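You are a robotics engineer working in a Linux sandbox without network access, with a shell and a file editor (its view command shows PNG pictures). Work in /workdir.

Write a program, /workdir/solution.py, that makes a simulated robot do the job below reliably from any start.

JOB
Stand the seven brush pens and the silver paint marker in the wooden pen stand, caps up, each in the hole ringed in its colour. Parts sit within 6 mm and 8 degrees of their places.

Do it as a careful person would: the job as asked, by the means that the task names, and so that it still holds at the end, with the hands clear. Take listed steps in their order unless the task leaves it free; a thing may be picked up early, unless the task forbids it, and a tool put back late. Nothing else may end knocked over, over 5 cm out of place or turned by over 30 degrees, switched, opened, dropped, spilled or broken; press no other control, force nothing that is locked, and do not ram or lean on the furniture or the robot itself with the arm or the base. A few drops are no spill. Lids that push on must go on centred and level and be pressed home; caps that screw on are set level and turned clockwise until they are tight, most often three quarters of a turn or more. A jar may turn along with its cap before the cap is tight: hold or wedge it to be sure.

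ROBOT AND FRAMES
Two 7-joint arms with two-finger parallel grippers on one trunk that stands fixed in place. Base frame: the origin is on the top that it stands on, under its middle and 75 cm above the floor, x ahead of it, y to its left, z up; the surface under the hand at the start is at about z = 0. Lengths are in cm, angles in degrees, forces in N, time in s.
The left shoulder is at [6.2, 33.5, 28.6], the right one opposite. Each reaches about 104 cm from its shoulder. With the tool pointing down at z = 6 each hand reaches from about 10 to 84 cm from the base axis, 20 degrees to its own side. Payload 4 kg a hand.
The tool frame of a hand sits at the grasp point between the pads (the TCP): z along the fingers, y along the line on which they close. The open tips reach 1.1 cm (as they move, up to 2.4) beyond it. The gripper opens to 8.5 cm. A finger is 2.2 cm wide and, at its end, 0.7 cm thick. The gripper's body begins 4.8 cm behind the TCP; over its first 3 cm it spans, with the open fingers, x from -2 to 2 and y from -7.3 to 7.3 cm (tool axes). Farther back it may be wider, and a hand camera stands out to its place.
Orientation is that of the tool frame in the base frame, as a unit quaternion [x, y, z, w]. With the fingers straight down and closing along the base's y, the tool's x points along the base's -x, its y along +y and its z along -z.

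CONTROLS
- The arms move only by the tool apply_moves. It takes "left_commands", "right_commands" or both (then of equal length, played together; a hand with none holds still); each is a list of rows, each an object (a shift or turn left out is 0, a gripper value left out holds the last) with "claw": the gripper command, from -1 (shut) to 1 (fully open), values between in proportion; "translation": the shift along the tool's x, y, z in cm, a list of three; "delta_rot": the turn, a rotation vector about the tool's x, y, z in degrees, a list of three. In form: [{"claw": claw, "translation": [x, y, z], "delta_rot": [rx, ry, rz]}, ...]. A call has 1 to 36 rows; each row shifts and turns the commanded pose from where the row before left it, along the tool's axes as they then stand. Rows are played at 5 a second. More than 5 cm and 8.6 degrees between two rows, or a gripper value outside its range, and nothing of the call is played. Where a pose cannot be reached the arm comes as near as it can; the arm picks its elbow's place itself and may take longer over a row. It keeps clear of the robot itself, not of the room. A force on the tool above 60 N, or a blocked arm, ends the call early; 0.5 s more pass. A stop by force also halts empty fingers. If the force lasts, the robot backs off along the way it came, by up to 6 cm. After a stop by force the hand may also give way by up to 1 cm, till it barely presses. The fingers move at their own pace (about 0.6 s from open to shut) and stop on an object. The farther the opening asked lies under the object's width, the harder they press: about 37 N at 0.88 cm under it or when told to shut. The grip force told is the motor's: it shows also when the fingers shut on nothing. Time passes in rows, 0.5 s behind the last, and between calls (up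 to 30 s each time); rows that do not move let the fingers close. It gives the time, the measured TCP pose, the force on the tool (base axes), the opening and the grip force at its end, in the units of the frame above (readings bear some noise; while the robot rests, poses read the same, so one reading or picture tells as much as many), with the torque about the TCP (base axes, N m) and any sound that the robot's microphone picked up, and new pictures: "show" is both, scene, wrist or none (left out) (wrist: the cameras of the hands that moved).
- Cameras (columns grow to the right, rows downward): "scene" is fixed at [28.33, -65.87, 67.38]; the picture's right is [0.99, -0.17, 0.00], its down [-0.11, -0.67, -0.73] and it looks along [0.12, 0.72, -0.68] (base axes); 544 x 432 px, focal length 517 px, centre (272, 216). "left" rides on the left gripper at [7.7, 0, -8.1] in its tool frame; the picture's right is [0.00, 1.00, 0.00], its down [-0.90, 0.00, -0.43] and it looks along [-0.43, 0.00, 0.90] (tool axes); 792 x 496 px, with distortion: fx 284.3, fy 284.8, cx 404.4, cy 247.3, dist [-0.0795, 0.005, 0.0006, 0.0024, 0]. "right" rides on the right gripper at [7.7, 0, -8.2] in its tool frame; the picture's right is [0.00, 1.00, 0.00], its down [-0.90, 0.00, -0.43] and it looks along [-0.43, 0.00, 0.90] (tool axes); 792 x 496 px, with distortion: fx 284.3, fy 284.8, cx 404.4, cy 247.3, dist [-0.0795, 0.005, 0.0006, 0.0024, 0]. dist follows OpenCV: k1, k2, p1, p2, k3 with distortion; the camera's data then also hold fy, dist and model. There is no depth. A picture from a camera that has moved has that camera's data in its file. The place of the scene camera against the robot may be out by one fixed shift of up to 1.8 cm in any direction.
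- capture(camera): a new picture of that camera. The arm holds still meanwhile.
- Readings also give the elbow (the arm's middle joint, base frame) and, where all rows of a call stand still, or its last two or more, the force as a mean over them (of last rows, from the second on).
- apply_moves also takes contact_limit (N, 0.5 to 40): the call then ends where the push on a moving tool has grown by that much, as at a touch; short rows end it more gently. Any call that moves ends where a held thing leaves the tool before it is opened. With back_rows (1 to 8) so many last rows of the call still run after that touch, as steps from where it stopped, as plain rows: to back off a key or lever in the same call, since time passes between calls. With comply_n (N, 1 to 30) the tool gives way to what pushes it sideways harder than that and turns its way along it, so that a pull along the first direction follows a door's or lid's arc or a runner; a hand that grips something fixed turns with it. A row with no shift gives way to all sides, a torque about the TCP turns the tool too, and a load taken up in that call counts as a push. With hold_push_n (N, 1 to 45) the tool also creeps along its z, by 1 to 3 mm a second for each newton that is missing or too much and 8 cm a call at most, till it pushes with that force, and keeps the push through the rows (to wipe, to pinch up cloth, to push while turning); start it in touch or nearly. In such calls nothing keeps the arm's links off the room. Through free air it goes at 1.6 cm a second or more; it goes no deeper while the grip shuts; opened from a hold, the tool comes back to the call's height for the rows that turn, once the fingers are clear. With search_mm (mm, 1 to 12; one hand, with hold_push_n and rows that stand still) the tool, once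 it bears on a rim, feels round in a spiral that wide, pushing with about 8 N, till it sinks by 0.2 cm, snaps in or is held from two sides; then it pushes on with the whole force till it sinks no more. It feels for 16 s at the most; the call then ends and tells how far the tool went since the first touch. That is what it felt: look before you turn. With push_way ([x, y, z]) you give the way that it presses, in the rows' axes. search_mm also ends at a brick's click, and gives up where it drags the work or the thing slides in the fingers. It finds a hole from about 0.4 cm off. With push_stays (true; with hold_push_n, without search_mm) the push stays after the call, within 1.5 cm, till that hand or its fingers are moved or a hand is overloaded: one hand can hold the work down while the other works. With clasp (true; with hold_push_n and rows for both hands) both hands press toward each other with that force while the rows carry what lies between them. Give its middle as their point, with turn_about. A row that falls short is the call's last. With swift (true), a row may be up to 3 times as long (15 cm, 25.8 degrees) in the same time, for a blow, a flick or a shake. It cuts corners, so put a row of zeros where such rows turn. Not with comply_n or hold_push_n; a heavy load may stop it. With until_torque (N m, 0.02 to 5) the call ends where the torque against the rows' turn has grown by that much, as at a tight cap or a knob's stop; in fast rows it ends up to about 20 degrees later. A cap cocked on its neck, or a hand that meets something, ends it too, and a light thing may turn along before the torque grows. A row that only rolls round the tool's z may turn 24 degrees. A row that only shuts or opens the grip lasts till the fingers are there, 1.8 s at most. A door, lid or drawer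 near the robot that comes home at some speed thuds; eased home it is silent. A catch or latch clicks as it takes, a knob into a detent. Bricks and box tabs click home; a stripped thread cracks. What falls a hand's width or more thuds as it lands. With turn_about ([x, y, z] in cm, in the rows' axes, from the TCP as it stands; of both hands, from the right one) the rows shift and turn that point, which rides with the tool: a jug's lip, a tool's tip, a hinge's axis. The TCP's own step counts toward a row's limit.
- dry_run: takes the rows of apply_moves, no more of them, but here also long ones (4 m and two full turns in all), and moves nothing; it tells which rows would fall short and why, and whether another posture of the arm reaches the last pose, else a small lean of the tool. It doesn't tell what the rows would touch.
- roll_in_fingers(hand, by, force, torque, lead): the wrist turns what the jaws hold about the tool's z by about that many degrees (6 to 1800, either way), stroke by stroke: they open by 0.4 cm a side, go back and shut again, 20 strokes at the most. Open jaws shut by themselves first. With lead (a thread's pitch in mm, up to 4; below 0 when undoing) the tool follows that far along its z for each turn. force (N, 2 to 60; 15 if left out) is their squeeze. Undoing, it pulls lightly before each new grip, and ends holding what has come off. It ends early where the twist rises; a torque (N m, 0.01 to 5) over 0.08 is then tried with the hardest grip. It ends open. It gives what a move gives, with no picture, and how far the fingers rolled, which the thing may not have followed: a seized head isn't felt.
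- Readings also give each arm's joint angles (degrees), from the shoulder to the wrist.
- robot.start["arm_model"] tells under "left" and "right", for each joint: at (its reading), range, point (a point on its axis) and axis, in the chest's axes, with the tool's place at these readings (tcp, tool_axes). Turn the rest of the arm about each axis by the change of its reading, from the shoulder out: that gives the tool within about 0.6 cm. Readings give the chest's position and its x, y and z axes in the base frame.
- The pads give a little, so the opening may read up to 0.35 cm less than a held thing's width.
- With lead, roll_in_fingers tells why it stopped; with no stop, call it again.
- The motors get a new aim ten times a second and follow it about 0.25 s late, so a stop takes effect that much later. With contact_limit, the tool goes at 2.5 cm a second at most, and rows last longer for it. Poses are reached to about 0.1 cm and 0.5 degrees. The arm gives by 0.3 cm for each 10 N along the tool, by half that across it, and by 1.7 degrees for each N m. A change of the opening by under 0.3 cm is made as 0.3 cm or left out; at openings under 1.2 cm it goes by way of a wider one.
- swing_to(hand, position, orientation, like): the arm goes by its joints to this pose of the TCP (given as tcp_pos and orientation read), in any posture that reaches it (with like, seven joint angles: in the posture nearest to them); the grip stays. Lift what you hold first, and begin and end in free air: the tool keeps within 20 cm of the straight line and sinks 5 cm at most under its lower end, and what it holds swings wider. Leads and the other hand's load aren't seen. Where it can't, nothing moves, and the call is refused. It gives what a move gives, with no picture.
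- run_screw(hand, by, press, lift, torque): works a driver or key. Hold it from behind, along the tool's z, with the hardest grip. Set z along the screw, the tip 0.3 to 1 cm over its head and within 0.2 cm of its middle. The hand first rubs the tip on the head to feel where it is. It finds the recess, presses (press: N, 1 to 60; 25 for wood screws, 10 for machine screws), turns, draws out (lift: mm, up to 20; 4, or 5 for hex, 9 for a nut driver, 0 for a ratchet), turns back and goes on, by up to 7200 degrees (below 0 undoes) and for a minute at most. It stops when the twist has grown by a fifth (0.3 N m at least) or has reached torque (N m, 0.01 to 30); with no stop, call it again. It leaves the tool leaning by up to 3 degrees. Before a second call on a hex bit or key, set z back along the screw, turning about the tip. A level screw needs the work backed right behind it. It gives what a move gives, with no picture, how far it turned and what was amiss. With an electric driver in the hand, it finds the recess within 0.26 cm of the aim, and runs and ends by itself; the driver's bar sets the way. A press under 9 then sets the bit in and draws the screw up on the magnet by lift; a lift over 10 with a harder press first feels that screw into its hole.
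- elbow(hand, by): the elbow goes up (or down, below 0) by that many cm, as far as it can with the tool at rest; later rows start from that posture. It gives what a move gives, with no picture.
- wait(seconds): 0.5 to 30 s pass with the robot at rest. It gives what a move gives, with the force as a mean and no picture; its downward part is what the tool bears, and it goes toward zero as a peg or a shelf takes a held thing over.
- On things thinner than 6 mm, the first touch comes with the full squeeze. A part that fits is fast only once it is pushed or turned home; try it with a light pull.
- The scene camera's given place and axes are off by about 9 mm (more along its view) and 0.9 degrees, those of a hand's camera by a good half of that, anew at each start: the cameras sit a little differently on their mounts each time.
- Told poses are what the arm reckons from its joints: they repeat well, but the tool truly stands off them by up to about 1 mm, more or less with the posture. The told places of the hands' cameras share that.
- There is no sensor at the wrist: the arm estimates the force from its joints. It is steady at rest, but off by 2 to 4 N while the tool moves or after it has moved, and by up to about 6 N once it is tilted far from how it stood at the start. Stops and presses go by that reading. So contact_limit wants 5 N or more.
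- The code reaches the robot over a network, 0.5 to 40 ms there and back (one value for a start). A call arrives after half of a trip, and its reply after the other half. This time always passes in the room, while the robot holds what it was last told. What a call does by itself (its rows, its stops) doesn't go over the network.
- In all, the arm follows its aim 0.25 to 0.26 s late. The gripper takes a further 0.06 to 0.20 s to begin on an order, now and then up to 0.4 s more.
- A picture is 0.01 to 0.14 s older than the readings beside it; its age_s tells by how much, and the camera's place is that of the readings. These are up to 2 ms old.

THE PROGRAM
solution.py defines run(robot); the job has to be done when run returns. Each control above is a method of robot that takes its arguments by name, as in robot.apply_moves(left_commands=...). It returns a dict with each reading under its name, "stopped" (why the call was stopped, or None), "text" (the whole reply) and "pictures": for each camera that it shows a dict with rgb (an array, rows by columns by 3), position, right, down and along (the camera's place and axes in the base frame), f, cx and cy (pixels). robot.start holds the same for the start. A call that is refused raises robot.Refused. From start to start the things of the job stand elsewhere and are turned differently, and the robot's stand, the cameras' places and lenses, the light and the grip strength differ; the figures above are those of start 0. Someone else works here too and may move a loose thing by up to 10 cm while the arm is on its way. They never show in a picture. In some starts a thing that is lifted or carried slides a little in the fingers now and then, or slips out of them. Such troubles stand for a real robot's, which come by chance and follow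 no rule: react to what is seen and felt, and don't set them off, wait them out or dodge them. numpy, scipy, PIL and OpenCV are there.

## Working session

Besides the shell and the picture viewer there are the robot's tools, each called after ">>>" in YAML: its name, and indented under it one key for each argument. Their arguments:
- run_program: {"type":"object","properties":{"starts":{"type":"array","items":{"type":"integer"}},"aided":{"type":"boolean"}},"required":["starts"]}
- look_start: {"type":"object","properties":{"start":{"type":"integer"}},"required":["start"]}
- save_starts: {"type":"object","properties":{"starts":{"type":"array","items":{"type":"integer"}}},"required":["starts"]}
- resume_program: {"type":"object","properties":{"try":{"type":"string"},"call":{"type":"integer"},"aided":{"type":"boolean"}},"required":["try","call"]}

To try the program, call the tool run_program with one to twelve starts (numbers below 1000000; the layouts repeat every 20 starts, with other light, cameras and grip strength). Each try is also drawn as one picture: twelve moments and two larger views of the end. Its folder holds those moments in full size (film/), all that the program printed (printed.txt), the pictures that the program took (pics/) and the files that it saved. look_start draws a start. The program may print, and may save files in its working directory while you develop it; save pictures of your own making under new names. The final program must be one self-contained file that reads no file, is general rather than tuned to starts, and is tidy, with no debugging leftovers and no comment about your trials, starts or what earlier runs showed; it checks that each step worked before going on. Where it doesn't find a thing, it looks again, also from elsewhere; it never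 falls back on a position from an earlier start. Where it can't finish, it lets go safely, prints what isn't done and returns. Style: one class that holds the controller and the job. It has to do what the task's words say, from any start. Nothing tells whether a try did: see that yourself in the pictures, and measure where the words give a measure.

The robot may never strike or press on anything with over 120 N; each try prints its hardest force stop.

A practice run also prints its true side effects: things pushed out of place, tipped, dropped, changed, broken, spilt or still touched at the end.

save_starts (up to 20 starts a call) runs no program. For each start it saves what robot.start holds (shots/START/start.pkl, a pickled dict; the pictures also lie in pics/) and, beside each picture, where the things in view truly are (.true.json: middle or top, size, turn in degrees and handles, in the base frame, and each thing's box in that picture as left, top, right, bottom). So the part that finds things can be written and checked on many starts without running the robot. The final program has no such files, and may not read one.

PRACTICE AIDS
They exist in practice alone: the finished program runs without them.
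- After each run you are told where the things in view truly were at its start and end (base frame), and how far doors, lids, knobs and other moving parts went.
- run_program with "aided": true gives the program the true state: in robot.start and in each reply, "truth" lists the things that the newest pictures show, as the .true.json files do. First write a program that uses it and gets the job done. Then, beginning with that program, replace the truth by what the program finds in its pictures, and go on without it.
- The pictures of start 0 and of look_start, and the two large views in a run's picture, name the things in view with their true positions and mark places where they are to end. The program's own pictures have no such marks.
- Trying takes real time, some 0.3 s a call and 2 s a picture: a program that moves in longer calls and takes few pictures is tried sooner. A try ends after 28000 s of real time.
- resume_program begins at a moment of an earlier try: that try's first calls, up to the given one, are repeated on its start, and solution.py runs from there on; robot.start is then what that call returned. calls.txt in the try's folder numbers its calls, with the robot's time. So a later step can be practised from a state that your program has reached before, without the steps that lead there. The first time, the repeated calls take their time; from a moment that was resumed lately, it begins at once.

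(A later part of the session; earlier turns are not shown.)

>>> run_program:
  starts: [1,2,5,6,7,8]
  aided: true

```text
start 1: the program ran to its end; ended at 300 s after 171 calls; force stops 0; side effects: none; picture: runs/011_start1/film.png
truly, at the start (base frame, cm): sky blue brush pen middle [39.0, 21.3, 0.6], turned -88.0 degrees; paint marker middle [34.6, 13.2, 0.6], turned -112.0 degrees; red brush pen middle [30.8, 10.6, 0.6], turned -99.0 degrees; orange brush pen middle [42.1, -0.5, 0.6], turned 164.0 degrees; lime brush pen middle [39.9, 2.7, 0.6], turned 175.0 degrees; yellow brush pen middle [31.9, -12.2, 0.6], turned -73.0 degrees; navy brush pen middle [41.9, -23.6, 0.6], turned -66.0 degrees; pink brush pen middle [33.5, -17.6, 0.6], turned -66.0 degrees; pink pen cap middle [38.2, -15.5, 0.7], turned -66.0 degrees; navy pen cap middle [46.5, -21.4, 0.7], turned -66.0 degrees; yellow pen cap middle [36.8, -10.7, 0.7], turned -73.0 degrees; orange pen cap middle [40.8, -5.4, 0.7], turned 164.0 degrees; lime pen cap middle [39.6, -2.4, 0.6], turned 175.0 degrees; dish of blue paint middle [60.0, -13.0, 1.5], turned -90.0 degrees; dish of yellow paint middle [59.0, -25.5, 1.5], turned -90.0 degrees; drawing marker middle [30.4, -2.2, 0.6], turned -79.0 degrees
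truly, at the end (base frame, cm): sky blue brush pen middle [39.0, 21.3, 0.6], turned -88.0 degrees; paint marker middle [50.0, 11.0, 6.9], turned -60.0 degrees; red brush pen middle [50.0, 7.0, 7.1], turned -74.0 degrees; orange brush pen middle [49.8, 3.1, 7.1], turned -90.0 degrees; lime brush pen middle [49.9, -1.0, 7.1], turned -136.0 degrees; yellow brush pen middle [50.0, -4.7, 7.1], turned -120.0 degrees; navy brush pen middle [50.0, -8.9, 7.1], turned -119.0 degrees; pink brush pen middle [50.0, -12.7, 7.1], turned -120.0 degrees; blank sheet middle [25.0, -37.5, 0.0], its own corners [[19.2, -28.6, 0.0], [17.7, -45.3, 0.0], [30.8, -46.4, 0.0], [32.3, -29.7, 0.0]], 100% lying open; pencil sketch middle [25.5, 40.0, 0.0], its own corners [[18.3, 47.9, 0.0], [19.5, 31.2, 0.0], [32.7, 32.1, 0.0], [31.5, 48.8, 0.0]], 100% lying open; pink pen cap middle [49.9, -12.5, 12.3], turned -120.0 degrees
truly, parts that move: dial turns from 0 (shut) to 355 (open) degrees: 0 at the start, 0 to 0 on the way, 0 at the end
 stopped in row 15 (right hand): the force on the tool changed by as much as was asked; the commanded pose now lies on the row's line, as far along as the tool got t 225.7
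    search [47.99 -3.82  8.66] time: 229.9
left_tcp_pos: [20.01, 28.97, 42.02]
left_orientation: [-0.384, 0.923, 0.002, -0.001]
left_contact_force: [1.5, 2.8, -0.9]
left_mean force: [1.47, 2.76, -0.87]
left_moment: [-0.42, 0.22, 0.03]
left_width: 2.2
left_grip_force: 0.0
left_joint angles: [17.5, -22.8, 0.9, 102.6, 0.4, 100.4, 118.2]
left_elbow: [-9.4, 38.4, 67.38]
right_tcp_pos: [47.99, -3.82, 8.66]
right_orientation: [0.222,  229.9
   bottom yellow [50.0, -5.0, 7.1] -120.0 0 [0.6, 13.6] in tool [ 0.47 -0.02  2.76] lean 24.7 w 1.04
   back yellow [50.0, -4.7, 7.1] -120.0 3 [0.6, 13.6] in tool [2.85 0.34 7.44] lean 25.8 w 2.24
sky blue left 0 10
silver left 10 12
   pre silver [34.6, 13.2, 0.6] -112.0 90 [0.0, 1.1] in tool [-1.69  0.02  8.18] lean 25.1 w 2.2
   lift silver [34.7, 13.2, 6.5] -113.0 89 [5.9, 7.1] in tool [ 0.87 -0.01  2.84] lean 25.8 w 1.12
   hover silver [50.1, 11.1, 12.7] -60.0 0 [6.4, 19.0] in tool [ 0.92 -0.01  2.9 ] lean 25.7 w 1.12
   near silver [50.0, 11.0, 11.0] -60.0 1 [4.7, 17.3] in tool [0.9 0.  2.8] lean 24.8 w 1.12
    stop [48.12  9.96  8.3 ] at [48.07  9.92  8.94] F [5.0, -0.9, 2.2] w 1.12 stopped in row 24 (left hand): the force on the tool changed by as much as was asked; the commanded pose now lies on the row's line, as far along as the tool got t 261.9
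   bottom silver [50.0, 11.0, 6.9] -60.0 0 [0.6, 13.2] in tool [ 0.89 -0.03  2.87] lean 24.9 w 1.12
   back silver [50.0, 11.0, 6.9] -60.0 0 [0.6, 13.2] in tool [ 2.87 -0.09  7.88] lean 25.8 w 2.2
red left 8 13
   pre red [30.8, 10.6, 0.6] -99.0 90 [0.0, 1.2] in tool [-1.74  0.04  8.12] lean 24.9 w 2.2
   lift red [30.8, 10.7, 6.6] -100.0 90 [6.0, 7.1] in tool [0.73 0.08 2.76] lean 25.2 w 1.04
   hover red [50.0, 7.1, 12.9] -74.0 0 [6.4, 19.4] in tool [0.74 0.01 2.79] lean 25.2 w 1.04
   near red [50.1, 7.1, 11.2] -74.0 0 [4.7, 17.7] in tool [0.74 0.04 2.77] lean 25.2 w 1.04
    stop [47.91  6.48  8.3 ] at [47.89  6.45  8.91] F [2.4, 2.3, 4.0] w 1.04 stopped in row 24 (left hand): the force on the tool changed by as much as was asked; the commanded pose now lies on the row's line, as far along as the tool got t 290.9
   bottom red [50.0, 7.0, 7.1] -74.0 0 [0.6, 13.6] in tool [ 0.72 -0.01  2.74] lean 24.2 w 1.04
   back red [50.0, 7.0, 7.1] -74.0 0 [0.6, 13.6] in tool [ 2.86 -0.    7.65] lean 25.1 w 2.24

start 2: the program ran to its end; ended at 365 s after 191 calls; force stops 0; side effects: none; picture: runs/011_start2/film.png
truly, at the start (base frame, cm): sky blue brush pen middle [35.6, 20.6, 0.6], turned -112.0 degrees; paint marker middle [34.6, 13.2, 0.6], turned -112.0 degrees; red brush pen middle [30.8, 10.6, 0.6], turned -99.0 degrees; orange brush pen middle [42.1, -0.5, 0.6], turned 164.0 degrees; lime brush pen middle [39.9, 2.7, 0.6], turned 175.0 degrees; yellow brush pen middle [25.7, -10.2, 0.6], turned -94.0 degrees; navy brush pen middle [44.1, -24.4, 0.6], turned -59.0 degrees; pink brush pen middle [28.2, -18.1, 0.6], turned -92.0 degrees; navy pen cap middle [48.5, -21.7, 0.7], turned -59.0 degrees; pen pot middle [55.0, 27.0, 4.9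], turned -90.0 degrees; dish of yellow paint middle [59.0, -25.5, 1.5], turned -90.0 degrees; dish of blue paint middle [60.0, -13.0, 1.5], turned -90.0 degrees; rinsing glass middle [57.0, -39.0, 4.6], turned -90.0 degrees; pink pen cap middle [33.4, -18.3, 0.7], turned -92.0 degrees; dial middle [49.0, 40.0, 4.8], turned to 0.0 degrees (shut 0.0, open 355.0); sky blue pen cap middle [40.4, 18.8, 0.6], turned -112.0 degrees
truly, at the end (base frame, cm): sky blue brush pen middle [49.9, 15.0, 7.1], turned -59.0 degrees; paint marker middle [50.0, 11.0, 6.9], turned -62.0 degrees; red brush pen middle [50.0, 7.0, 7.1], turned -59.0 degrees; orange brush pen middle [49.9, 3.2, 7.1], turned -90.0 degrees; lime brush pen middle [50.0, -1.1, 7.1], turned -136.0 degrees; yellow brush pen middle [49.8, -5.1, 7.1], turned -104.0 degrees; navy brush pen middle [50.0, -9.0, 7.1], turned -120.0 degrees; pink brush pen middle [50.0, -13.0, 7.1], turned -120.0 degrees; blank sheet middle [25.0, -37.5, 0.0], its own corners [[19.2, -28.6, 0.0], [17.7, -45.3, 0.0], [30.8, -46.4, 0.0], [32.3, -29.7, 0.0]], 100% lying open; pencil sketch middle [25.5, 40.0, 0.0], its own corners [[18.3, 47.9, 0.0], [19.5, 31.2, 0.0], [32.7, 32.1, 0.0], [31.5, 48.8, 0.0]], 100% lying open; sky blue pen cap middle [49.9, 15.1, 12.3], turned -59.0 degrees; pink pen cap middle [50.0, -13.0, 12.3], turned -120.0 degrees
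truly, parts that move: dial turns from 0 (shut) to 355 (open) degrees: 0 at the start, 0 to 0 on the way, 0 at the end
2.0 90 [0.0, 1.1] in tool [-1.63 -0.03  8.17] lean 25.1 w 2.24
   lift silver [34.5, 13.2, 6.5] -111.0 90 [5.9, 7.0] in tool [0.91 0.05 2.88] lean 25.0 w 1.12
   hover silver [50.1, 11.1, 12.7] -61.0 1 [6.4, 19.0] in tool [ 0.85 -0.04  2.98] lean 25.5 w 1.12
   near silver [50.2, 11.0, 11.0] -61.0 1 [4.7, 17.3] in tool [ 0.89 -0.08  2.97] lean 25.5 w 1.12
    stop [48.1   9.95  8.3 ] at [48.1   9.93 11.58] F [-0.6, -3.2, 0.8] w 1.12 stopped in row 11 (left hand): the force on the tool changed by as much as was asked; the commanded pose now lies on the row's line, as far along as the tool got t 290.6
    search [47.87  9.87  8.82] time: 309.9
left_tcp_pos: [47.87, 9.87, 8.82]
left_orientation: [-0.196, 0.813, 0.132, 0.533]
left_contact_force: [-2.1, -3.3, 4.5]
left_mean force: [-0.21, -3.62, 4.94]
left_moment: [0.29, -0.33, 0.03]
left_width: 1.12
left_grip_force: 38.0
left_joint angles: [65.5, 55.9, 0.5, 114.7, 83.2, 67.0, 10.6]
left_elbow: [20.89, 1.5, 52.18]
right_tcp_pos: [19.99, -28.94, 41.99]
right_orientation: [0.383, 309.9
   bottom silver [50.0, 11.0, 6.9] -62.0 1 [0.6, 13.2] in tool [0.8  0.02 2.98] lean 25.2 w 1.12
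   back silver [50.0, 11.0, 6.9] -62.0 0 [0.6, 13.2] in tool [2.9  0.28 7.76] lean 23.5 w 2.2
red left 8 14
   pre red [30.8, 10.6, 0.6] -99.0 90 [0.0, 1.2] in tool [-1.85  0.03  8.09] lean 24.8 w 2.2
   lift red [30.8, 10.7, 6.5] -99.0 90 [5.9, 7.1] in tool [0.69 0.06 2.81] lean 24.8 w 1.04
   hover red [50.1, 7.1, 12.9] -59.0 0 [6.4, 19.4] in tool [ 0.68 -0.03  2.88] lean 25.6 w 1.04
   near red [50.1, 7.1, 11.1] -59.0 0 [4.6, 17.6] in tool [0.76 0.04 2.84] lean 24.5 w 1.04
    stop [48.11  5.95  8.3 ] at [48.13  5.98 11.07] F [0.0, -2.1, -0.1] w 1.04 stopped in row 13 (left hand): the force on the tool changed by as much as was asked; the commanded pose now lies on the row's line, as far along as the tool got t 337.1
    search [47.92  5.81  8.81] time: 355.9
left_tcp_pos: [47.92, 5.81, 8.81]
left_orientation: [-0.215, 0.813, 0.135, 0.524]
left_contact_force: [2.2, -4.6, 6.6]
left_mean force: [-0.09, -3.06, 5.34]
left_moment: [0.33, -0.22, 0.29]
left_width: 1.04
left_grip_force: 37.8
left_joint angles: [66.8, 56.7, -0.1, 106.0, 76.6, 68.5, 18.1]
left_elbow: [20.31, 0.9, 51.69]
right_tcp_pos: [19.98, -28.95, 41.99]
right_orientation: [0.383, 355.9
   bottom red [49.9, 6.9, 7.1] -59.0 1 [0.6, 13.6] in tool [ 0.62 -0.01  2.77] lean 25.0 w 1.04
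   back red [50.0, 6.9, 7.1] -59.0 0 [0.6, 13.6] in tool [ 2.36 -0.09  7.65] lean 25.7 w 2.24

start 5: the program ran to its end; ended at 305 s after 188 calls; force stops 0; side effects: none; picture: runs/011_start5/film.png
truly, at the start (base frame, cm): sky blue brush pen middle [38.7, 23.1, 0.6], turned -119.0 degrees; paint marker middle [34.6, 18.2, 0.6], turned -112.0 degrees; red brush pen middle [30.8, 15.6, 0.6], turned -99.0 degrees; orange brush pen middle [42.1, 4.5, 0.6], turned 164.0 degrees; lime brush pen middle [39.9, 7.7, 0.6], turned 175.0 degrees; yellow brush pen middle [31.9, -7.2, 0.6], turned -73.0 degrees; navy brush pen middle [33.8, -10.1, 0.6], turned -66.0 degrees; pink brush pen middle [41.9, -17.1, 0.6], turned -77.0 degrees; pink pen cap middle [46.9, -16.0, 0.7], turned -77.0 degrees; navy pen cap middle [38.5, -7.9, 0.7], turned -66.0 degrees; yellow pen cap middle [36.8, -5.7, 0.7], turned -73.0 degrees; orange pen cap middle [40.8, -0.4, 0.7], turned 164.0 degrees; lime pen cap middle [39.6, 2.6, 0.6], turned 175.0 degrees; dish of blue paint middle [60.0, -8.0, 1.5], turned -90.0 degrees; dish of yellow paint middle [59.0, -20.5, 1.5], turned -90.0 degrees; pen pot middle [55.0, 32.0, 4.9], turned -90.0 degrees
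truly, at the end (base frame, cm): sky blue brush pen middle [50.1, 19.9, 7.1], turned -59.0 degrees; paint marker middle [50.0, 16.0, 6.9], turned -60.0 degrees; red brush pen middle [50.0, 12.0, 7.1], turned -60.0 degrees; orange brush pen middle [50.0, 7.9, 7.1], turned -91.0 degrees; lime brush pen middle [50.0, 3.9, 7.1], turned -121.0 degrees; yellow brush pen middle [50.3, 0.1, 7.1], turned -105.0 degrees; navy brush pen middle [50.2, -4.2, 7.1], turned -119.0 degrees; pink brush pen middle [49.7, -8.2, 7.1], turned -118.0 degrees; blank sheet middle [25.0, -32.5, 0.0], its own corners [[19.2, -23.6, 0.0], [17.7, -40.3, 0.0], [30.8, -41.4, 0.0], [32.3, -24.7, 0.0]], 100% lying open; sky blue pen cap middle [50.0, 20.0, 12.3], turned -59.0 degrees; paint marker cap middle [49.9, 16.0, 12.6], turned -60.0 degrees
truly, parts that move: dial turns from 0 (shut) to 355 (open) degrees: 0 at the start, 0 to 0 on the way, 0 at the end
ue [38.7, 23.1, 0.6] -119.0 90 [0.0, 1.2] in tool [-1.77  0.04  8.14] lean 24.9 w 2.2
   lift sky blue [38.7, 23.1, 6.5] -118.0 89 [5.8, 7.1] in tool [0.69 0.01 2.8 ] lean 24.8 w 1.04
   hover sky blue [50.1, 20.0, 13.2] -59.0 1 [6.7, 19.7] in tool [0.45 0.02 2.74] lean 26.1 w 1.04
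   near sky blue [50.0, 19.9, 11.4] -60.0 1 [4.9, 17.9] in tool [ 0.5  -0.01  2.7 ] lean 25.5 w 1.04
    stop [48.11 18.8   8.3 ] at [48.06 18.76  8.7 ] F [3.0, -1.8, 0.9] w 1.04 stopped in row 24 (left hand): the force on the tool changed by as much as was asked; the commanded pose now lies on the row's line, as far along as the tool got t 235.8
   bottom sky blue [50.0, 19.9, 7.1] -59.0 1 [0.6, 13.6] in tool [0.51 0.   2.71] lean 25.2 w 1.04
   back sky blue [50.1, 19.9, 7.1] -59.0 0 [0.6, 13.6] in tool [ 2.57 -0.19  7.69] lean 25.4 w 2.23
silver left 9 10
   pre silver [34.6, 18.2, 0.6] -112.0 90 [0.0, 1.1] in tool [-1.69  0.01  8.18] lean 25.2 w 2.23
   lift silver [34.6, 18.2, 6.4] -112.0 90 [5.8, 7.0] in tool [0.85 0.03 2.91] lean 25.2 w 1.12
   hover silver [50.1, 16.0, 12.8] -60.0 0 [6.4, 19.1] in tool [0.8  0.03 2.86] lean 25.0 w 1.12
   near silver [50.1, 15.9, 11.1] -59.0 0 [4.8, 17.4] in tool [0.82 0.01 2.96] lean 25.1 w 1.12
    stop [48.12 14.8   8.3 ] at [48.1  14.83  8.9 ] F [1.5, -0.9, 0.8] w 1.12 stopped in row 25 (left hand): the force on the tool changed by as much as was asked; the commanded pose now lies on the row's line, as far along as the tool got t 267.4
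   bottom silver [50.1, 16.0, 6.9] -60.0 1 [0.6, 13.2] in tool [0.82 0.02 2.95] lean 25.2 w 1.12
   back silver [50.0, 16.0, 6.9] -60.0 0 [0.6, 13.2] in tool [2.96 0.11 7.82] lean 26.1 w 2.2
red left 8 8
   pre red [30.8, 15.6, 0.6] -99.0 90 [0.0, 1.2] in tool [-1.84 -0.02  8.12] lean 24.9 w 2.23
   lift red [30.8, 15.7, 6.6] -99.0 89 [6.0, 7.2] in tool [0.7  0.05 2.76] lean 25.9 w 1.04
   hover red [50.0, 11.9, 13.1] -59.0 1 [6.5, 19.6] in tool [0.64 0.02 2.71] lean 25.6 w 1.04
   near red [50.0, 11.9, 11.1] -59.0 1 [4.6, 17.7] in tool [ 0.75 -0.02  2.73] lean 25.5 w 1.04
    stop [48.12 10.8   8.3 ] at [48.06 10.84  8.89] F [2.2, -1.3, 0.8] w 1.04 stopped in row 24 (left hand): the force on the tool changed by as much as was asked; the commanded pose now lies on the row's line, as far along as the tool got t 297.3
   bottom red [50.0, 11.9, 7.1] -60.0 1 [0.6, 13.6] in tool [ 0.69 -0.04  2.76] lean 25.4 w 1.04
   back red [50.0, 11.9, 7.1] -60.0 1 [0.6, 13.6] in tool [2.76 0.01 7.69] lean 25.6 w 2.23

start 6: the program ran to its end; ended at 327 s after 169 calls; force stops 0; side effects: none; picture: runs/011_start6/film.png
truly, at the start (base frame, cm): sky blue brush pen middle [28.8, 6.1, 0.6], turned -115.0 degrees; paint marker middle [29.6, 3.2, 0.6], turned -112.0 degrees; red brush pen middle [25.8, 0.6, 0.6], turned -99.0 degrees; orange brush pen middle [37.1, -10.5, 0.6], turned 164.0 degrees; lime brush pen middle [34.9, -7.3, 0.6], turned 175.0 degrees; yellow brush pen middle [26.9, -22.2, 0.6], turned -73.0 degrees; navy brush pen middle [35.4, -31.1, 0.6], turned -43.0 degrees; pink brush pen middle [23.5, -28.9, 0.6], turned -89.0 degrees; pen pot middle [50.0, 17.0, 4.9], turned -90.0 degrees; navy pen cap middle [38.9, -27.3, 0.7],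 turned -43.0 degrees; dish of yellow paint middle [54.0, -35.5, 1.5], turned -90.0 degrees; dish of blue paint middle [55.0, -23.0, 1.5], turned -90.0 degrees; dial middle [44.0, 30.0, 4.8], turned to 0.0 degrees (shut 0.0, open 355.0); rinsing glass middle [52.0, -49.0, 4.6], turned -90.0 degrees; pink pen cap middle [28.6, -28.8, 0.7], turned -89.0 degrees; sky blue pen cap middle [33.5, 4.0, 0.6], turned -115.0 degrees
truly, at the end (base frame, cm): sky blue brush pen middle [45.0, 5.0, 7.1], turned -59.0 degrees; paint marker middle [45.0, 1.0, 6.9], turned -59.0 degrees; red brush pen middle [45.2, -3.2, 7.1], turned -59.0 degrees; orange brush pen middle [45.0, -7.1, 7.1], turned -119.0 degrees; lime brush pen middle [45.1, -10.8, 7.1], turned -136.0 degrees; yellow brush pen middle [45.0, -15.0, 7.1], turned -104.0 degrees; navy brush pen middle [35.4, -31.1, 0.6], turned -43.0 degrees; pink brush pen middle [44.8, -23.2, 7.1], turned -122.0 degrees; pink pen cap middle [44.6, -23.3, 12.3], turned -122.0 degrees; yellow pen cap middle [45.1, -14.9, 12.3], turned -104.0 degrees; pencil sketch middle [20.5, 30.0, 0.0], its own corners [[13.3, 37.9, 0.0], [14.5, 21.2, 0.0], [27.7, 22.1, 0.0], [26.5, 38.8, 0.0]], 100% lying open; lime pen cap middle [45.3, -10.7, 12.3], turned -136.0 degrees; graphite pencil middle [20.5, 42.5, 0.3], turned -84.0 degrees; ruler middle [32.5, 34.0, 0.2], turned -93.0 degrees; drawing marker cap middle [19.4, -13.4, 0.6], turned 101.0 degrees; orange pen cap middle [45.0, -7.0, 12.3], turned -119.0 degrees
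truly, parts that move: dial turns from 0 (shut) to 355 (open) degrees: 0 at the start, 0 to 0 on the way, 0 at the end
0 90 [0.0, 1.1] in tool [-1.61  0.    8.15] lean 24.9 w 2.23
   lift silver [29.5, 3.2, 6.6] -112.0 90 [6.0, 7.2] in tool [ 0.94 -0.02  2.89] lean 25.1 w 1.12
   hover silver [45.1, 1.0, 12.7] -60.0 1 [6.3, 19.0] in tool [ 0.94 -0.02  2.84] lean 24.5 w 1.12
   near silver [45.1, 1.1, 11.0] -60.0 0 [4.7, 17.3] in tool [0.94 0.01 2.9 ] lean 25.1 w 1.12
    stop [43.2  -0.05  8.3 ] at [43.12 -0.03 11.53] F [-0.3, 1.4, 0.8] w 1.12 stopped in row 11 (left hand): the force on the tool changed by as much as was asked; the commanded pose now lies on the row's line, as far along as the tool got t 254.3
    search [42.94 -0.06  8.88] time: 273.4
left_tcp_pos: [42.94, -0.06, 8.88]
left_orientation: [-0.221, 0.808, 0.136, 0.53]
left_contact_force: [2.0, 1.3, 7.7]
left_mean force: [-0.47, 0.81, 5.58]
left_moment: [-0.46, 0.21, -0.05]
left_width: 1.12
left_grip_force: 40.6
left_joint angles: [67.5, 60.3, -12.1, 96.8, 73.2, 82.6, 19.8]
left_elbow: [20.49, -0.51, 49.62]
right_tcp_pos: [20.01, -29.0, 42.01]
right_orientation: [0.383, 273.4
   bottom silver [44.9, 1.0, 6.9] -59.0 1 [0.6, 13.2] in tool [ 0.92 -0.04  2.84] lean 24.1 w 1.12
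   back silver [45.0, 1.0, 6.9] -59.0 0 [0.6, 13.2] in tool [ 2.69 -0.03  7.8 ] lean 25.1 w 2.2
red left 10 19
   pre red [25.8, 0.6, 0.6] -99.0 90 [0.0, 1.2] in tool [-1.8  -0.03  8.07] lean 25.0 w 2.2
   lift red [25.8, 0.6, 6.4] -99.0 90 [5.8, 7.0] in tool [0.66 0.01 2.88] lean 25.0 w 1.04
   hover red [45.2, -2.9, 13.0] -58.0 1 [6.5, 19.5] in tool [ 0.62 -0.02  2.86] lean 25.3 w 1.04
   near red [45.3, -2.9, 11.2] -59.0 0 [4.7, 17.7] in tool [0.66 0.01 2.93] lean 26.1 w 1.04
    stop [43.21 -4.05  8.3 ] at [43.2  -4.13 10.97] F [-0.5, 1.0, 0.1] w 1.04 stopped in row 14 (left hand): the force on the tool changed by as much as was asked; the commanded pose now lies on the row's line, as far along as the tool got t 299.5
    search [43.19 -3.87  8.73] time: 318.2
left_tcp_pos: [43.19, -3.87, 8.73]
left_orientation: [-0.214, 0.815, 0.137, 0.52]
left_contact_force: [-1.1, -1.4, 9.0]
left_mean force: [-0.96, 1.69, 6.03]
left_moment: [-0.5, 0.27, 0.08]
left_width: 1.04
left_grip_force: 41.0
left_joint angles: [69.0, 61.8, -11.4, 89.0, 71.2, 83.2, 26.5]
left_elbow: [19.81, -1.39, 48.6]
right_tcp_pos: [20.01, -29.01, 42.01]
right_orientation: [0.383, 318.2
   bottom red [45.1, -2.8, 7.1] -59.0 2 [0.6, 13.6] in tool [ 0.56 -0.01  2.67] lean 23.0 w 1.04
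   back red [45.2, -3.2, 7.1] -59.0 3 [0.6, 13.6] in tool [ 2.46 -0.54  7.18] lean 23.6 w 2.23

start 7: the program ran to its end; ended at 346 s after 189 calls; force stops 0; side effects: none; picture: runs/011_start7/film.png
truly, at the start (base frame, cm): sky blue brush pen middle [33.9, 16.1, 0.6], turned -115.0 degrees; paint marker middle [35.3, 20.5, 0.6], turned -107.0 degrees; red brush pen middle [29.3, 9.7, 0.6], turned -88.0 degrees; orange brush pen middle [42.1, -0.5, 0.6], turned 164.0 degrees; lime brush pen middle [39.9, 2.7, 0.6], turned 175.0 degrees; yellow brush pen middle [31.9, -12.2, 0.6], turned -73.0 degrees; navy brush pen middle [33.8, -15.1, 0.6], turned -66.0 degrees; pink brush pen middle [40.2, -23.3, 0.6], turned -48.0 degrees; pen pot middle [55.0, 27.0, 4.9], turned -90.0 degrees; dial middle [49.0, 40.0, 4.8], turned to 0.0 degrees (shut 0.0, open 355.0); paint marker cap middle [40.8, 18.9, 0.6], turned -107.0 degrees; pink pen cap middle [44.1, -19.9, 0.7], turned -48.0 degrees; kitchen timer middle [49.0, 40.0, 1.7], turned -80.0 degrees; navy pen cap middle [38.5, -12.9, 0.7], turned -66.0 degrees; desk lamp plug middle [71.3, 42.0, 13.0], turned -90.0 degrees; yellow pen cap middle [36.8, -10.7, 0.7], turned -73.0 degrees
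truly, at the end (base frame, cm): sky blue brush pen middle [50.0, 15.2, 7.1], turned -59.0 degrees; paint marker middle [49.8, 11.0, 6.9], turned -60.0 degrees; red brush pen middle [49.9, 6.8, 7.1], turned -74.0 degrees; orange brush pen middle [50.0, 3.0, 7.1], turned -89.0 degrees; lime brush pen middle [50.0, -0.8, 7.1], turned -136.0 degrees; yellow brush pen middle [50.2, -4.8, 7.1], turned -119.0 degrees; navy brush pen middle [50.0, -9.0, 7.1], turned -120.0 degrees; pink brush pen middle [49.8, -13.0, 7.1], turned -120.0 degrees; blank sheet middle [25.0, -37.5, 0.0], its own corners [[19.2, -28.6, 0.0], [17.7, -45.3, 0.0], [30.8, -46.4, 0.0], [32.3, -29.7, 0.0]], 100% lying open; pencil sketch middle [25.5, 40.0, 0.0], its own corners [[18.3, 47.9, 0.0], [19.5, 31.2, 0.0], [32.7, 32.1, 0.0], [31.5, 48.8, 0.0]], 100% lying open; sky blue pen cap middle [49.9, 15.5, 12.3], turned -59.0 degrees; pink pen cap middle [49.5, -13.0, 12.3], turned -120.0 degrees
truly, parts that move: dial turns from 0 (shut) to 355 (open) degrees: 0 at the start, 0 to 0 on the way, 0 at the end
[0.0, 1.1] in tool [-1.58  0.    8.22] lean 24.7 w 2.23
   lift silver [35.3, 20.4, 6.6] -107.0 90 [6.0, 7.2] in tool [ 0.84 -0.09  2.85] lean 25.7 w 1.12
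   hover silver [50.0, 11.0, 12.8] -60.0 0 [6.5, 19.1] in tool [ 0.87 -0.07  2.83] lean 24.3 w 1.12
   near silver [50.0, 10.9, 11.0] -60.0 0 [4.7, 17.3] in tool [ 0.91 -0.03  2.83] lean 24.5 w 1.12
    stop [48.09  9.92  8.3 ] at [48.12  9.94 11.47] F [1.7, 1.0, 1.5] w 1.12 stopped in row 11 (left hand): the force on the tool changed by as much as was asked; the commanded pose now lies on the row's line, as far along as the tool got t 271.7
    search [47.83  9.94  8.84] time: 290.8
left_tcp_pos: [47.83, 9.94, 8.84]
left_orientation: [-0.216, 0.811, 0.133, 0.528]
left_contact_force: [3.3, 0.3, 7.8]
left_mean force: [-0.02, 0.93, 5.53]
left_moment: [0.0, 0.01, -0.2]
left_width: 1.12
left_grip_force: 41.2
left_joint angles: [65.2, 55.6, 0.4, 113.6, 81.3, 66.8, 11.0]
left_elbow: [21.1, 1.7, 52.32]
right_tcp_pos: [19.99, -28.99, 42.01]
right_orientation: [0.383, 0.924 290.8
   bottom silver [49.8, 11.0, 6.9] -60.0 2 [0.6, 13.2] in tool [ 0.86 -0.02  2.83] lean 25.8 w 1.12
   back silver [49.8, 11.0, 6.9] -60.0 2 [0.6, 13.2] in tool [ 2.71 -0.09  7.73] lean 26.3 w 2.2
red left 9 11
   pre red [29.3, 9.7, 0.6] -88.0 90 [0.0, 1.2] in tool [-1.8   0.03  8.09] lean 25.0 w 2.2
   lift red [29.2, 9.7, 6.4] -88.0 89 [5.8, 7.1] in tool [ 0.74 -0.03  2.93] lean 26.2 w 1.04
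   hover red [50.1, 7.0, 12.8] -73.0 0 [6.3, 19.3] in tool [ 0.82 -0.06  2.94] lean 25.4 w 1.04
   near red [50.1, 7.0, 11.0] -74.0 0 [4.5, 17.5] in tool [ 0.87 -0.03  2.9 ] lean 25.2 w 1.04
    stop [47.87  6.44  8.3 ] at [47.91  6.45 11.25] F [1.0, 0.1, -0.2] w 1.04 stopped in row 12 (left hand): the force on the tool changed by as much as was asked; the commanded pose now lies on the row's line, as far along as the tool got t 317.8
    search [47.66  6.32  8.95] time: 336.6
left_tcp_pos: [47.66, 6.32, 8.95]
left_orientation: [-0.107, 0.833, 0.067, 0.539]
left_contact_force: [-0.6, 0.7, 8.5]
left_mean force: [-0.27, 0.78, 5.75]
left_moment: [0.16, -0.17, -0.05]
left_width: 1.04
left_grip_force: 41.0
left_joint angles: [66.2, 54.6, -0.8, 121.2, 97.2, 65.9, 4.4]
left_elbow: [20.31, 1.82, 52.99]
right_tcp_pos: [19.98, -28.99, 42.01]
right_orientation: [0.383, 336.6
   bottom red [49.9, 6.9, 7.1] -74.0 1 [0.6, 13.6] in tool [0.74 0.01 2.87] lean 25.8 w 1.04
   back red [49.9, 6.8, 7.1] -74.0 2 [0.6, 13.6] in tool [ 2.59 -0.09  7.67] lean 26.2 w 2.23

start 8: the program ran to its end; ended at 307 s after 176 calls; force stops 0; side effects: silver marker/cap was dropped, not set down; picture: runs/011_start8/film.png
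truly, at the start (base frame, cm): sky blue brush pen middle [34.7, 21.9, 0.6], turned -130.0 degrees; paint marker middle [34.6, 13.2, 0.6], turned -112.0 degrees; red brush pen middle [29.4, 9.9, 0.6], turned -92.0 degrees; orange brush pen middle [41.8, -0.1, 0.6], turned 168.0 degrees; lime brush pen middle [39.9, 2.7, 0.6], turned 175.0 degrees; yellow brush pen middle [31.9, -12.2, 0.6], turned -73.0 degrees; navy brush pen middle [33.8, -15.1, 0.6], turned -66.0 degrees; pink brush pen middle [38.8, -23.6, 0.6], turned -76.0 degrees; pen pot middle [55.0, 27.0, 4.9], turned -90.0 degrees; orange pen cap middle [40.9, -5.2, 0.7], turned 168.0 degrees; navy pen cap middle [38.5, -12.9, 0.7], turned -66.0 degrees; yellow pen cap middle [36.8, -10.7, 0.7], turned -73.0 degrees; lime pen cap middle [39.6, -2.4, 0.6], turned 175.0 degrees; dial middle [49.0, 40.0, 4.8], turned to 0.0 degrees (shut 0.0, open 355.0); pink pen cap middle [43.9, -22.4, 0.7], turned -76.0 degrees; sky blue pen cap middle [38.7, 18.6, 0.6], turned -130.0 degrees
truly, at the end (base frame, cm): sky blue brush pen middle [50.0, 15.0, 7.1], turned -59.0 degrees; paint marker middle [44.0, 8.8, 3.1], turned -83.0 degrees; red brush pen middle [50.3, 7.0, 7.1], turned -59.0 degrees; orange brush pen middle [41.8, -0.1, 0.6], turned 167.0 degrees; lime brush pen middle [40.9, 2.6, 0.6], turned 159.0 degrees; yellow brush pen middle [50.2, -4.8, 7.1], turned -119.0 degrees; navy brush pen middle [50.0, -8.9, 7.1], turned -119.0 degrees; pink brush pen middle [50.0, -13.1, 7.1], turned -120.0 degrees; blank sheet middle [25.0, -37.5, 0.0], its own corners [[19.2, -28.6, 0.0], [17.7, -45.3, 0.0], [30.8, -46.4, 0.0], [32.3, -29.7, 0.0]], 100% lying open; pencil sketch middle [25.5, 40.0, 0.0], its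 own corners [[18.3, 47.9, 0.0], [19.5, 31.2, 0.0], [32.7, 32.1, 0.0], [31.5, 48.8, 0.0]], 100% lying open; sky blue pen cap middle [50.0, 15.1, 12.3], turned -59.0 degrees; pink pen cap middle [50.0, -13.1, 12.3], turned -120.0 degrees
truly, parts that move: dial turns from 0 (shut) to 355 (open) degrees: 0 at the start, 0 to 0 on the way, 0 at the end
.6] -112.0 90 [0.0, 1.1] in tool [-1.64  0.09  8.19] lean 25.0 w 2.24
   lift silver [34.6, 13.2, 6.5] -111.0 90 [5.8, 7.1] in tool [0.85 0.01 2.91] lean 24.8 w 1.12
   hover silver [50.4, 11.2, 12.5] -60.0 3 [6.2, 18.8] in tool [ 0.96 -0.02  3.25] lean 28.2 w 1.12
   near silver [50.4, 11.2, 10.8] -60.0 4 [4.5, 17.1] in tool [0.96 0.08 3.21] lean 27.8 w 1.12
    stop [48.22  9.91  8.3 ] at [48.22  9.92 12.72] F [-1.1, 2.0, 2.1] w 1.12 stopped in row 5 (left hand): the force on the tool changed by as much as was asked; the commanded pose now lies on the row's line, as far along as the tool got t 251.4
    search [48.33 10.27 12.57] time: 268.5
left_tcp_pos: [48.33, 10.27, 12.57]
left_orientation: [-0.21, 0.815, 0.131, 0.523]
left_contact_force: [-1.9, 0.6, 7.8]
left_mean force: [-2.16, 2.25, 6.81]
left_moment: [-0.12, -0.39, -0.07]
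left_width: 1.12
left_grip_force: 32.1
left_joint angles: [63.8, 49.6, -0.1, 115.3, 80.9, 66.9, 16.1]
left_elbow: [20.6, 4.53, 55.8]
right_tcp_pos: [19.99, -28.98, 41.99]
right_orientation: [0.383 268.5
   bottom silver [50.4, 11.5, 10.5] -60.0 0 [4.2, 16.8] in tool [0.87 0.1  3.05] lean 24.7 w 1.12
   back silver [48.0, 9.8, 9.3] -50.0 24 [3.2, 15.3] in tool [ 5.1  -0.16  5.71] lean 49.1 w 2.19
red left 9 19
   pre red [29.4, 9.9, 0.6] -92.0 90 [0.0, 1.2] in tool [-1.8   0.    8.06] lean 25.1 w 2.19
   lift red [29.4, 10.0, 6.6] -92.0 90 [6.0, 7.2] in tool [0.64 0.07 2.75] lean 25.0 w 1.04
   hover red [50.1, 7.1, 13.0] -59.0 0 [6.5, 19.5] in tool [0.64 0.03 2.75] lean 24.6 w 1.04
   near red [50.1, 7.0, 11.3] -59.0 0 [4.8, 17.8] in tool [0.65 0.04 2.73] lean 24.4 w 1.04
    stop [48.22  5.91  8.3 ] at [48.23  5.85 11.  ] F [-2.5, 2.4, 1.8] w 1.04 stopped in row 13 (left hand): the force on the tool changed by as much as was asked; the commanded pose now lies on the row's line, as far along as the tool got t 295.2
    search [48.19  5.8   8.86] time: 299.3
left_tcp_pos: [48.19, 5.8, 8.86]
left_orientation: [-0.218, 0.813, 0.143, 0.521]
left_contact_force: [-2.0, 3.7, 2.3]
left_mean force: [-2.87, 2.56, 3.76]
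left_moment: [-0.1, -0.2, -0.25]
left_width: 1.04
left_grip_force: 32.1
left_joint angles: [66.7, 56.8, 0.4, 104.7, 75.3, 68.5, 20.1]
left_elbow: [20.4, 0.89, 51.59]
right_tcp_pos: [19.99, -28.97, 41.99]
right_orientation: [0.383, 0. 299.3
   bottom red [50.1, 7.0, 7.1] -59.0 1 [0.6, 13.6] in tool [0.66 0.07 2.78] lean 23.3 w 1.04
   back red [50.3, 7.0, 7.1] -59.0 3 [0.6, 13.6] in tool [ 2.71 -0.12  7.83] lean 22.4 w 2.24
```

```bash
cd /workdir; ls runs; grep -E "MOVED|LOST|TROUBLE|hover|lost" runs/011_start*/printed.txt | cut -c5-220
```

```text
002_start4
003_start0
004_start0
005_start0
005_start11
005_start3
005_start4
006_start0
007_start0
008_start0
009_start0
010_start0
011_start1
011_start2
011_start5
011_start6
011_start7
011_start8
x003
/011_start1/printed.txt:   hover orange [50.1, 3.1, 13.0] -90.0 1 [6.5, 19.5] in tool [0.66 0.01 2.85] lean 25.9 w 1.04
/011_start1/printed.txt:   hover lime [50.1, -1.0, 13.0] -136.0 0 [6.5, 19.5] in tool [ 0.67 -0.01  2.79] lean 24.2 w 1.04
/011_start1/printed.txt:   hover pink [50.1, -13.0, 13.0] -119.0 1 [6.5, 19.5] in tool [0.7  0.06 2.83] lean 26.5 w 1.04
/011_start1/printed.txt:   hover navy [50.1, -9.0, 12.9] -119.0 1 [6.4, 19.4] in tool [0.73 0.01 2.88] lean 26.4 w 1.04
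/011_start1/printed.txt:   hover yellow [50.2, -5.1, 13.2] -120.0 0 [6.7, 19.7] in tool [ 0.41 -0.01  2.82] lean 25.8 w 1.04
/011_start1/printed.txt:   hover silver [50.1, 11.1, 12.7] -60.0 0 [6.4, 19.0] in tool [ 0.92 -0.01  2.9 ] lean 25.7 w 1.12
/011_start1/printed.txt:   hover red [50.0, 7.1, 12.9] -74.0 0 [6.4, 19.4] in tool [0.74 0.01 2.79] lean 25.2 w 1.04
/011_start2/printed.txt:   hover orange [50.1, 3.0, 13.0] -90.0 0 [6.5, 19.5] in tool [0.66 0.   2.81] lean 25.1 w 1.04
/011_start2/printed.txt:   hover lime [50.1, -1.0, 13.1] -136.0 1 [6.6, 19.6] in tool [ 0.57 -0.02  2.8 ] lean 25.3 w 1.04
/011_start2/printed.txt:   hover pink [50.2, -13.0, 13.2] -119.0 0 [6.7, 19.7] in tool [0.5  0.02 2.79] lean 25.9 w 1.04
/011_start2/printed.txt:   hover navy [50.2, -9.0, 13.3] -120.0 1 [6.8, 19.8] in tool [0.35 0.04 2.73] lean 26.5 w 1.04
/011_start2/printed.txt:   hover yellow [50.1, -5.0, 12.9] -104.0 0 [6.4, 19.4] in tool [0.8  0.02 2.84] lean 26.3 w 1.04
/011_start2/printed.txt:   hover sky blue [50.1, 15.1, 12.9] -59.0 1 [6.4, 19.4] in tool [0.71 0.03 2.85] lean 25.8 w 1.04
/011_start2/printed.txt:   hover silver [50.1, 11.1, 12.7] -61.0 1 [6.4, 19.0] in tool [ 0.85 -0.04  2.98] lean 25.5 w 1.12
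/011_start2/printed.txt:   hover red [50.1, 7.1, 12.9] -59.0 0 [6.4, 19.4] in tool [ 0.68 -0.03  2.88] lean 25.6 w 1.04
/011_start5/printed.txt:   hover orange [50.1, 7.8, 12.9] -91.0 1 [6.4, 19.4] in tool [ 0.69 -0.01  2.83] lean 25.2 w 1.04
/011_start5/printed.txt:   hover lime [50.1, 3.8, 13.1] -120.0 1 [6.6, 19.6] in tool [ 0.57 -0.06  2.8 ] lean 24.9 w 1.04
/011_start5/printed.txt:   hover pink [50.1, -8.2, 12.9] -119.0 0 [6.4, 19.4] in tool [ 0.71 -0.03  2.77] lean 24.8 w 1.04
/011_start5/printed.txt:   hover navy [50.1, -4.2, 12.9] -119.0 0 [6.4, 19.4] in tool [0.75 0.05 2.86] lean 25.1 w 1.04
/011_start5/printed.txt:   hover yellow [50.1, -0.2, 12.8] -105.0 0 [6.3, 19.3] in tool [ 0.75 -0.01  2.89] lean 26.6 w 1.04
/011_start5/printed.txt:   hover sky blue [50.1, 20.0, 13.2] -59.0 1 [6.7, 19.7] in tool [0.45 0.02 2.74] lean 26.1 w 1.04
/011_start5/printed.txt:   hover silver [50.1, 16.0, 12.8] -60.0 0 [6.4, 19.1] in tool [0.8  0.03 2.86] lean 25.0 w 1.12
/011_start5/printed.txt:   hover red [50.0, 11.9, 13.1] -59.0 1 [6.5, 19.6] in tool [0.64 0.02 2.71] lean 25.6 w 1.04
/011_start6/printed.txt:   hover orange [45.1, -7.0, 12.9] -119.0 1 [6.4, 19.4] in tool [ 0.77 -0.03  2.76] lean 25.6 w 1.04
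/011_start6/printed.txt:   hover lime [45.2, -11.0, 13.0] -136.0 0 [6.5, 19.5] in tool [0.68 0.   2.8 ] lean 24.1 w 1.04
/011_start6/printed.txt:   hover pink [45.2, -23.1, 12.9] -119.0 0 [6.4, 19.4] in tool [ 0.7  -0.02  2.9 ] lean 25.9 w 1.04
/011_start6/printed.txt:   hover yellow [45.2, -15.1, 12.8] -105.0 0 [6.3, 19.3] in tool [ 0.79 -0.05  2.9 ] lean 25.4 w 1.04
/011_start6/printed.txt:   hover sky blue [45.2, 5.1, 13.0] -59.0 1 [6.5, 19.5] in tool [0.68 0.04 2.84] lean 24.9 w 1.04
/011_start6/printed.txt:   hover silver [45.1, 1.0, 12.7] -60.0 1 [6.3, 19.0] in tool [ 0.94 -0.02  2.84] lean 24.5 w 1.12
/011_start6/printed.txt:   hover red [45.2, -2.9, 13.0] -58.0 1 [6.5, 19.5] in tool [ 0.62 -0.02  2.86] lean 25.3 w 1.04
/011_start7/printed.txt:   hover orange [50.0, 3.0, 13.0] -89.0 0 [6.5, 19.5] in tool [0.7  0.02 2.78] lean 26.2 w 1.04
/011_start7/printed.txt:   hover lime [50.1, -1.1, 12.9] -136.0 0 [6.4, 19.4] in tool [0.72 0.03 2.92] lean 25.2 w 1.04
/011_start7/printed.txt:   hover pink [50.0, -13.1, 13.1] -120.0 0 [6.6, 19.6] in tool [ 0.6  -0.01  2.73] lean 26.1 w 1.04
/011_start7/printed.txt:   hover navy [50.0, -9.1, 13.0] -119.0 1 [6.5, 19.5] in tool [ 0.67 -0.    2.82] lean 25.6 w 1.04
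/011_start7/printed.txt:   hover yellow [49.9, -5.0, 13.0] -119.0 1 [6.5, 19.5] in tool [ 0.77 -0.02  2.69] lean 25.4 w 1.04
/011_start7/printed.txt:   hover sky blue [50.0, 15.1, 12.8] -59.0 1 [6.3, 19.3] in tool [0.85 0.01 2.81] lean 24.9 w 1.04
/011_start7/printed.txt:   hover silver [50.0, 11.0, 12.8] -60.0 0 [6.5, 19.1] in tool [ 0.87 -0.07  2.83] lean 24.3 w 1.12
/011_start7/printed.txt:   hover red [50.1, 7.0, 12.8] -73.0 0 [6.3, 19.3] in tool [ 0.82 -0.06  2.94] lean 25.4 w 1.04
/011_start8/printed.txt:   hover orange [41.7, -0.2, 0.6] 167.0 90 [0.0, 1.2] in tool [15.47 -3.23  0.39] lean 110.2 w 0.0
/011_start8/printed.txt:LOST time: 58.4
/011_start8/printed.txt:   lost orange [41.7, -0.2, 0.6] 167.0 90 [0.0, 1.2] in tool [-1.85 -0.1   8.1 ] lean 26.1 w 2.19
/011_start8/printed.txt:   hover lime [40.9, 2.6, 0.6] 159.0 90 [-0.2, 1.4] in tool [16.05  1.14 -0.92] lean 114.8 w 0.0
/011_start8/printed.txt:LOST time: 79.1
/011_start8/printed.txt:   lost lime [40.9, 2.6, 0.6] 159.0 90 [-0.2, 1.4] in tool [-1.78 -0.05  8.08] lean 25.1 w 2.19
/011_start8/printed.txt:   hover pink [50.1, -13.1, 13.4] -120.0 1 [6.8, 19.9] in tool [0.31 0.01 2.53] lean 26.8 w 1.04
/011_start8/printed.txt:   hover navy [50.2, -9.1, 13.0] -118.0 0 [6.5, 19.5] in tool [ 0.65 -0.    2.77] lean 25.1 w 1.04
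/011_start8/printed.txt:   hover yellow [50.1, -5.1, 13.0] -119.0 1 [6.5, 19.5] in tool [ 0.68 -0.03  2.77] lean 26.2 w 1.04
/011_start8/printed.txt:   hover sky blue [50.2, 15.1, 13.0] -60.0 1 [6.5, 19.5] in tool [0.7  0.06 2.84] lean 25.9 w 1.04
/011_start8/printed.txt:   hover silver [50.4, 11.2, 12.5] -60.0 3 [6.2, 18.8] in tool [ 0.96 -0.02  3.25] lean 28.2 w 1.12
/011_start8/printed.txt:   hover red [50.1, 7.1, 13.0] -59.0 0 [6.5, 19.5] in tool [0.64 0.03 2.75] lean 24.6 w 1.04
```

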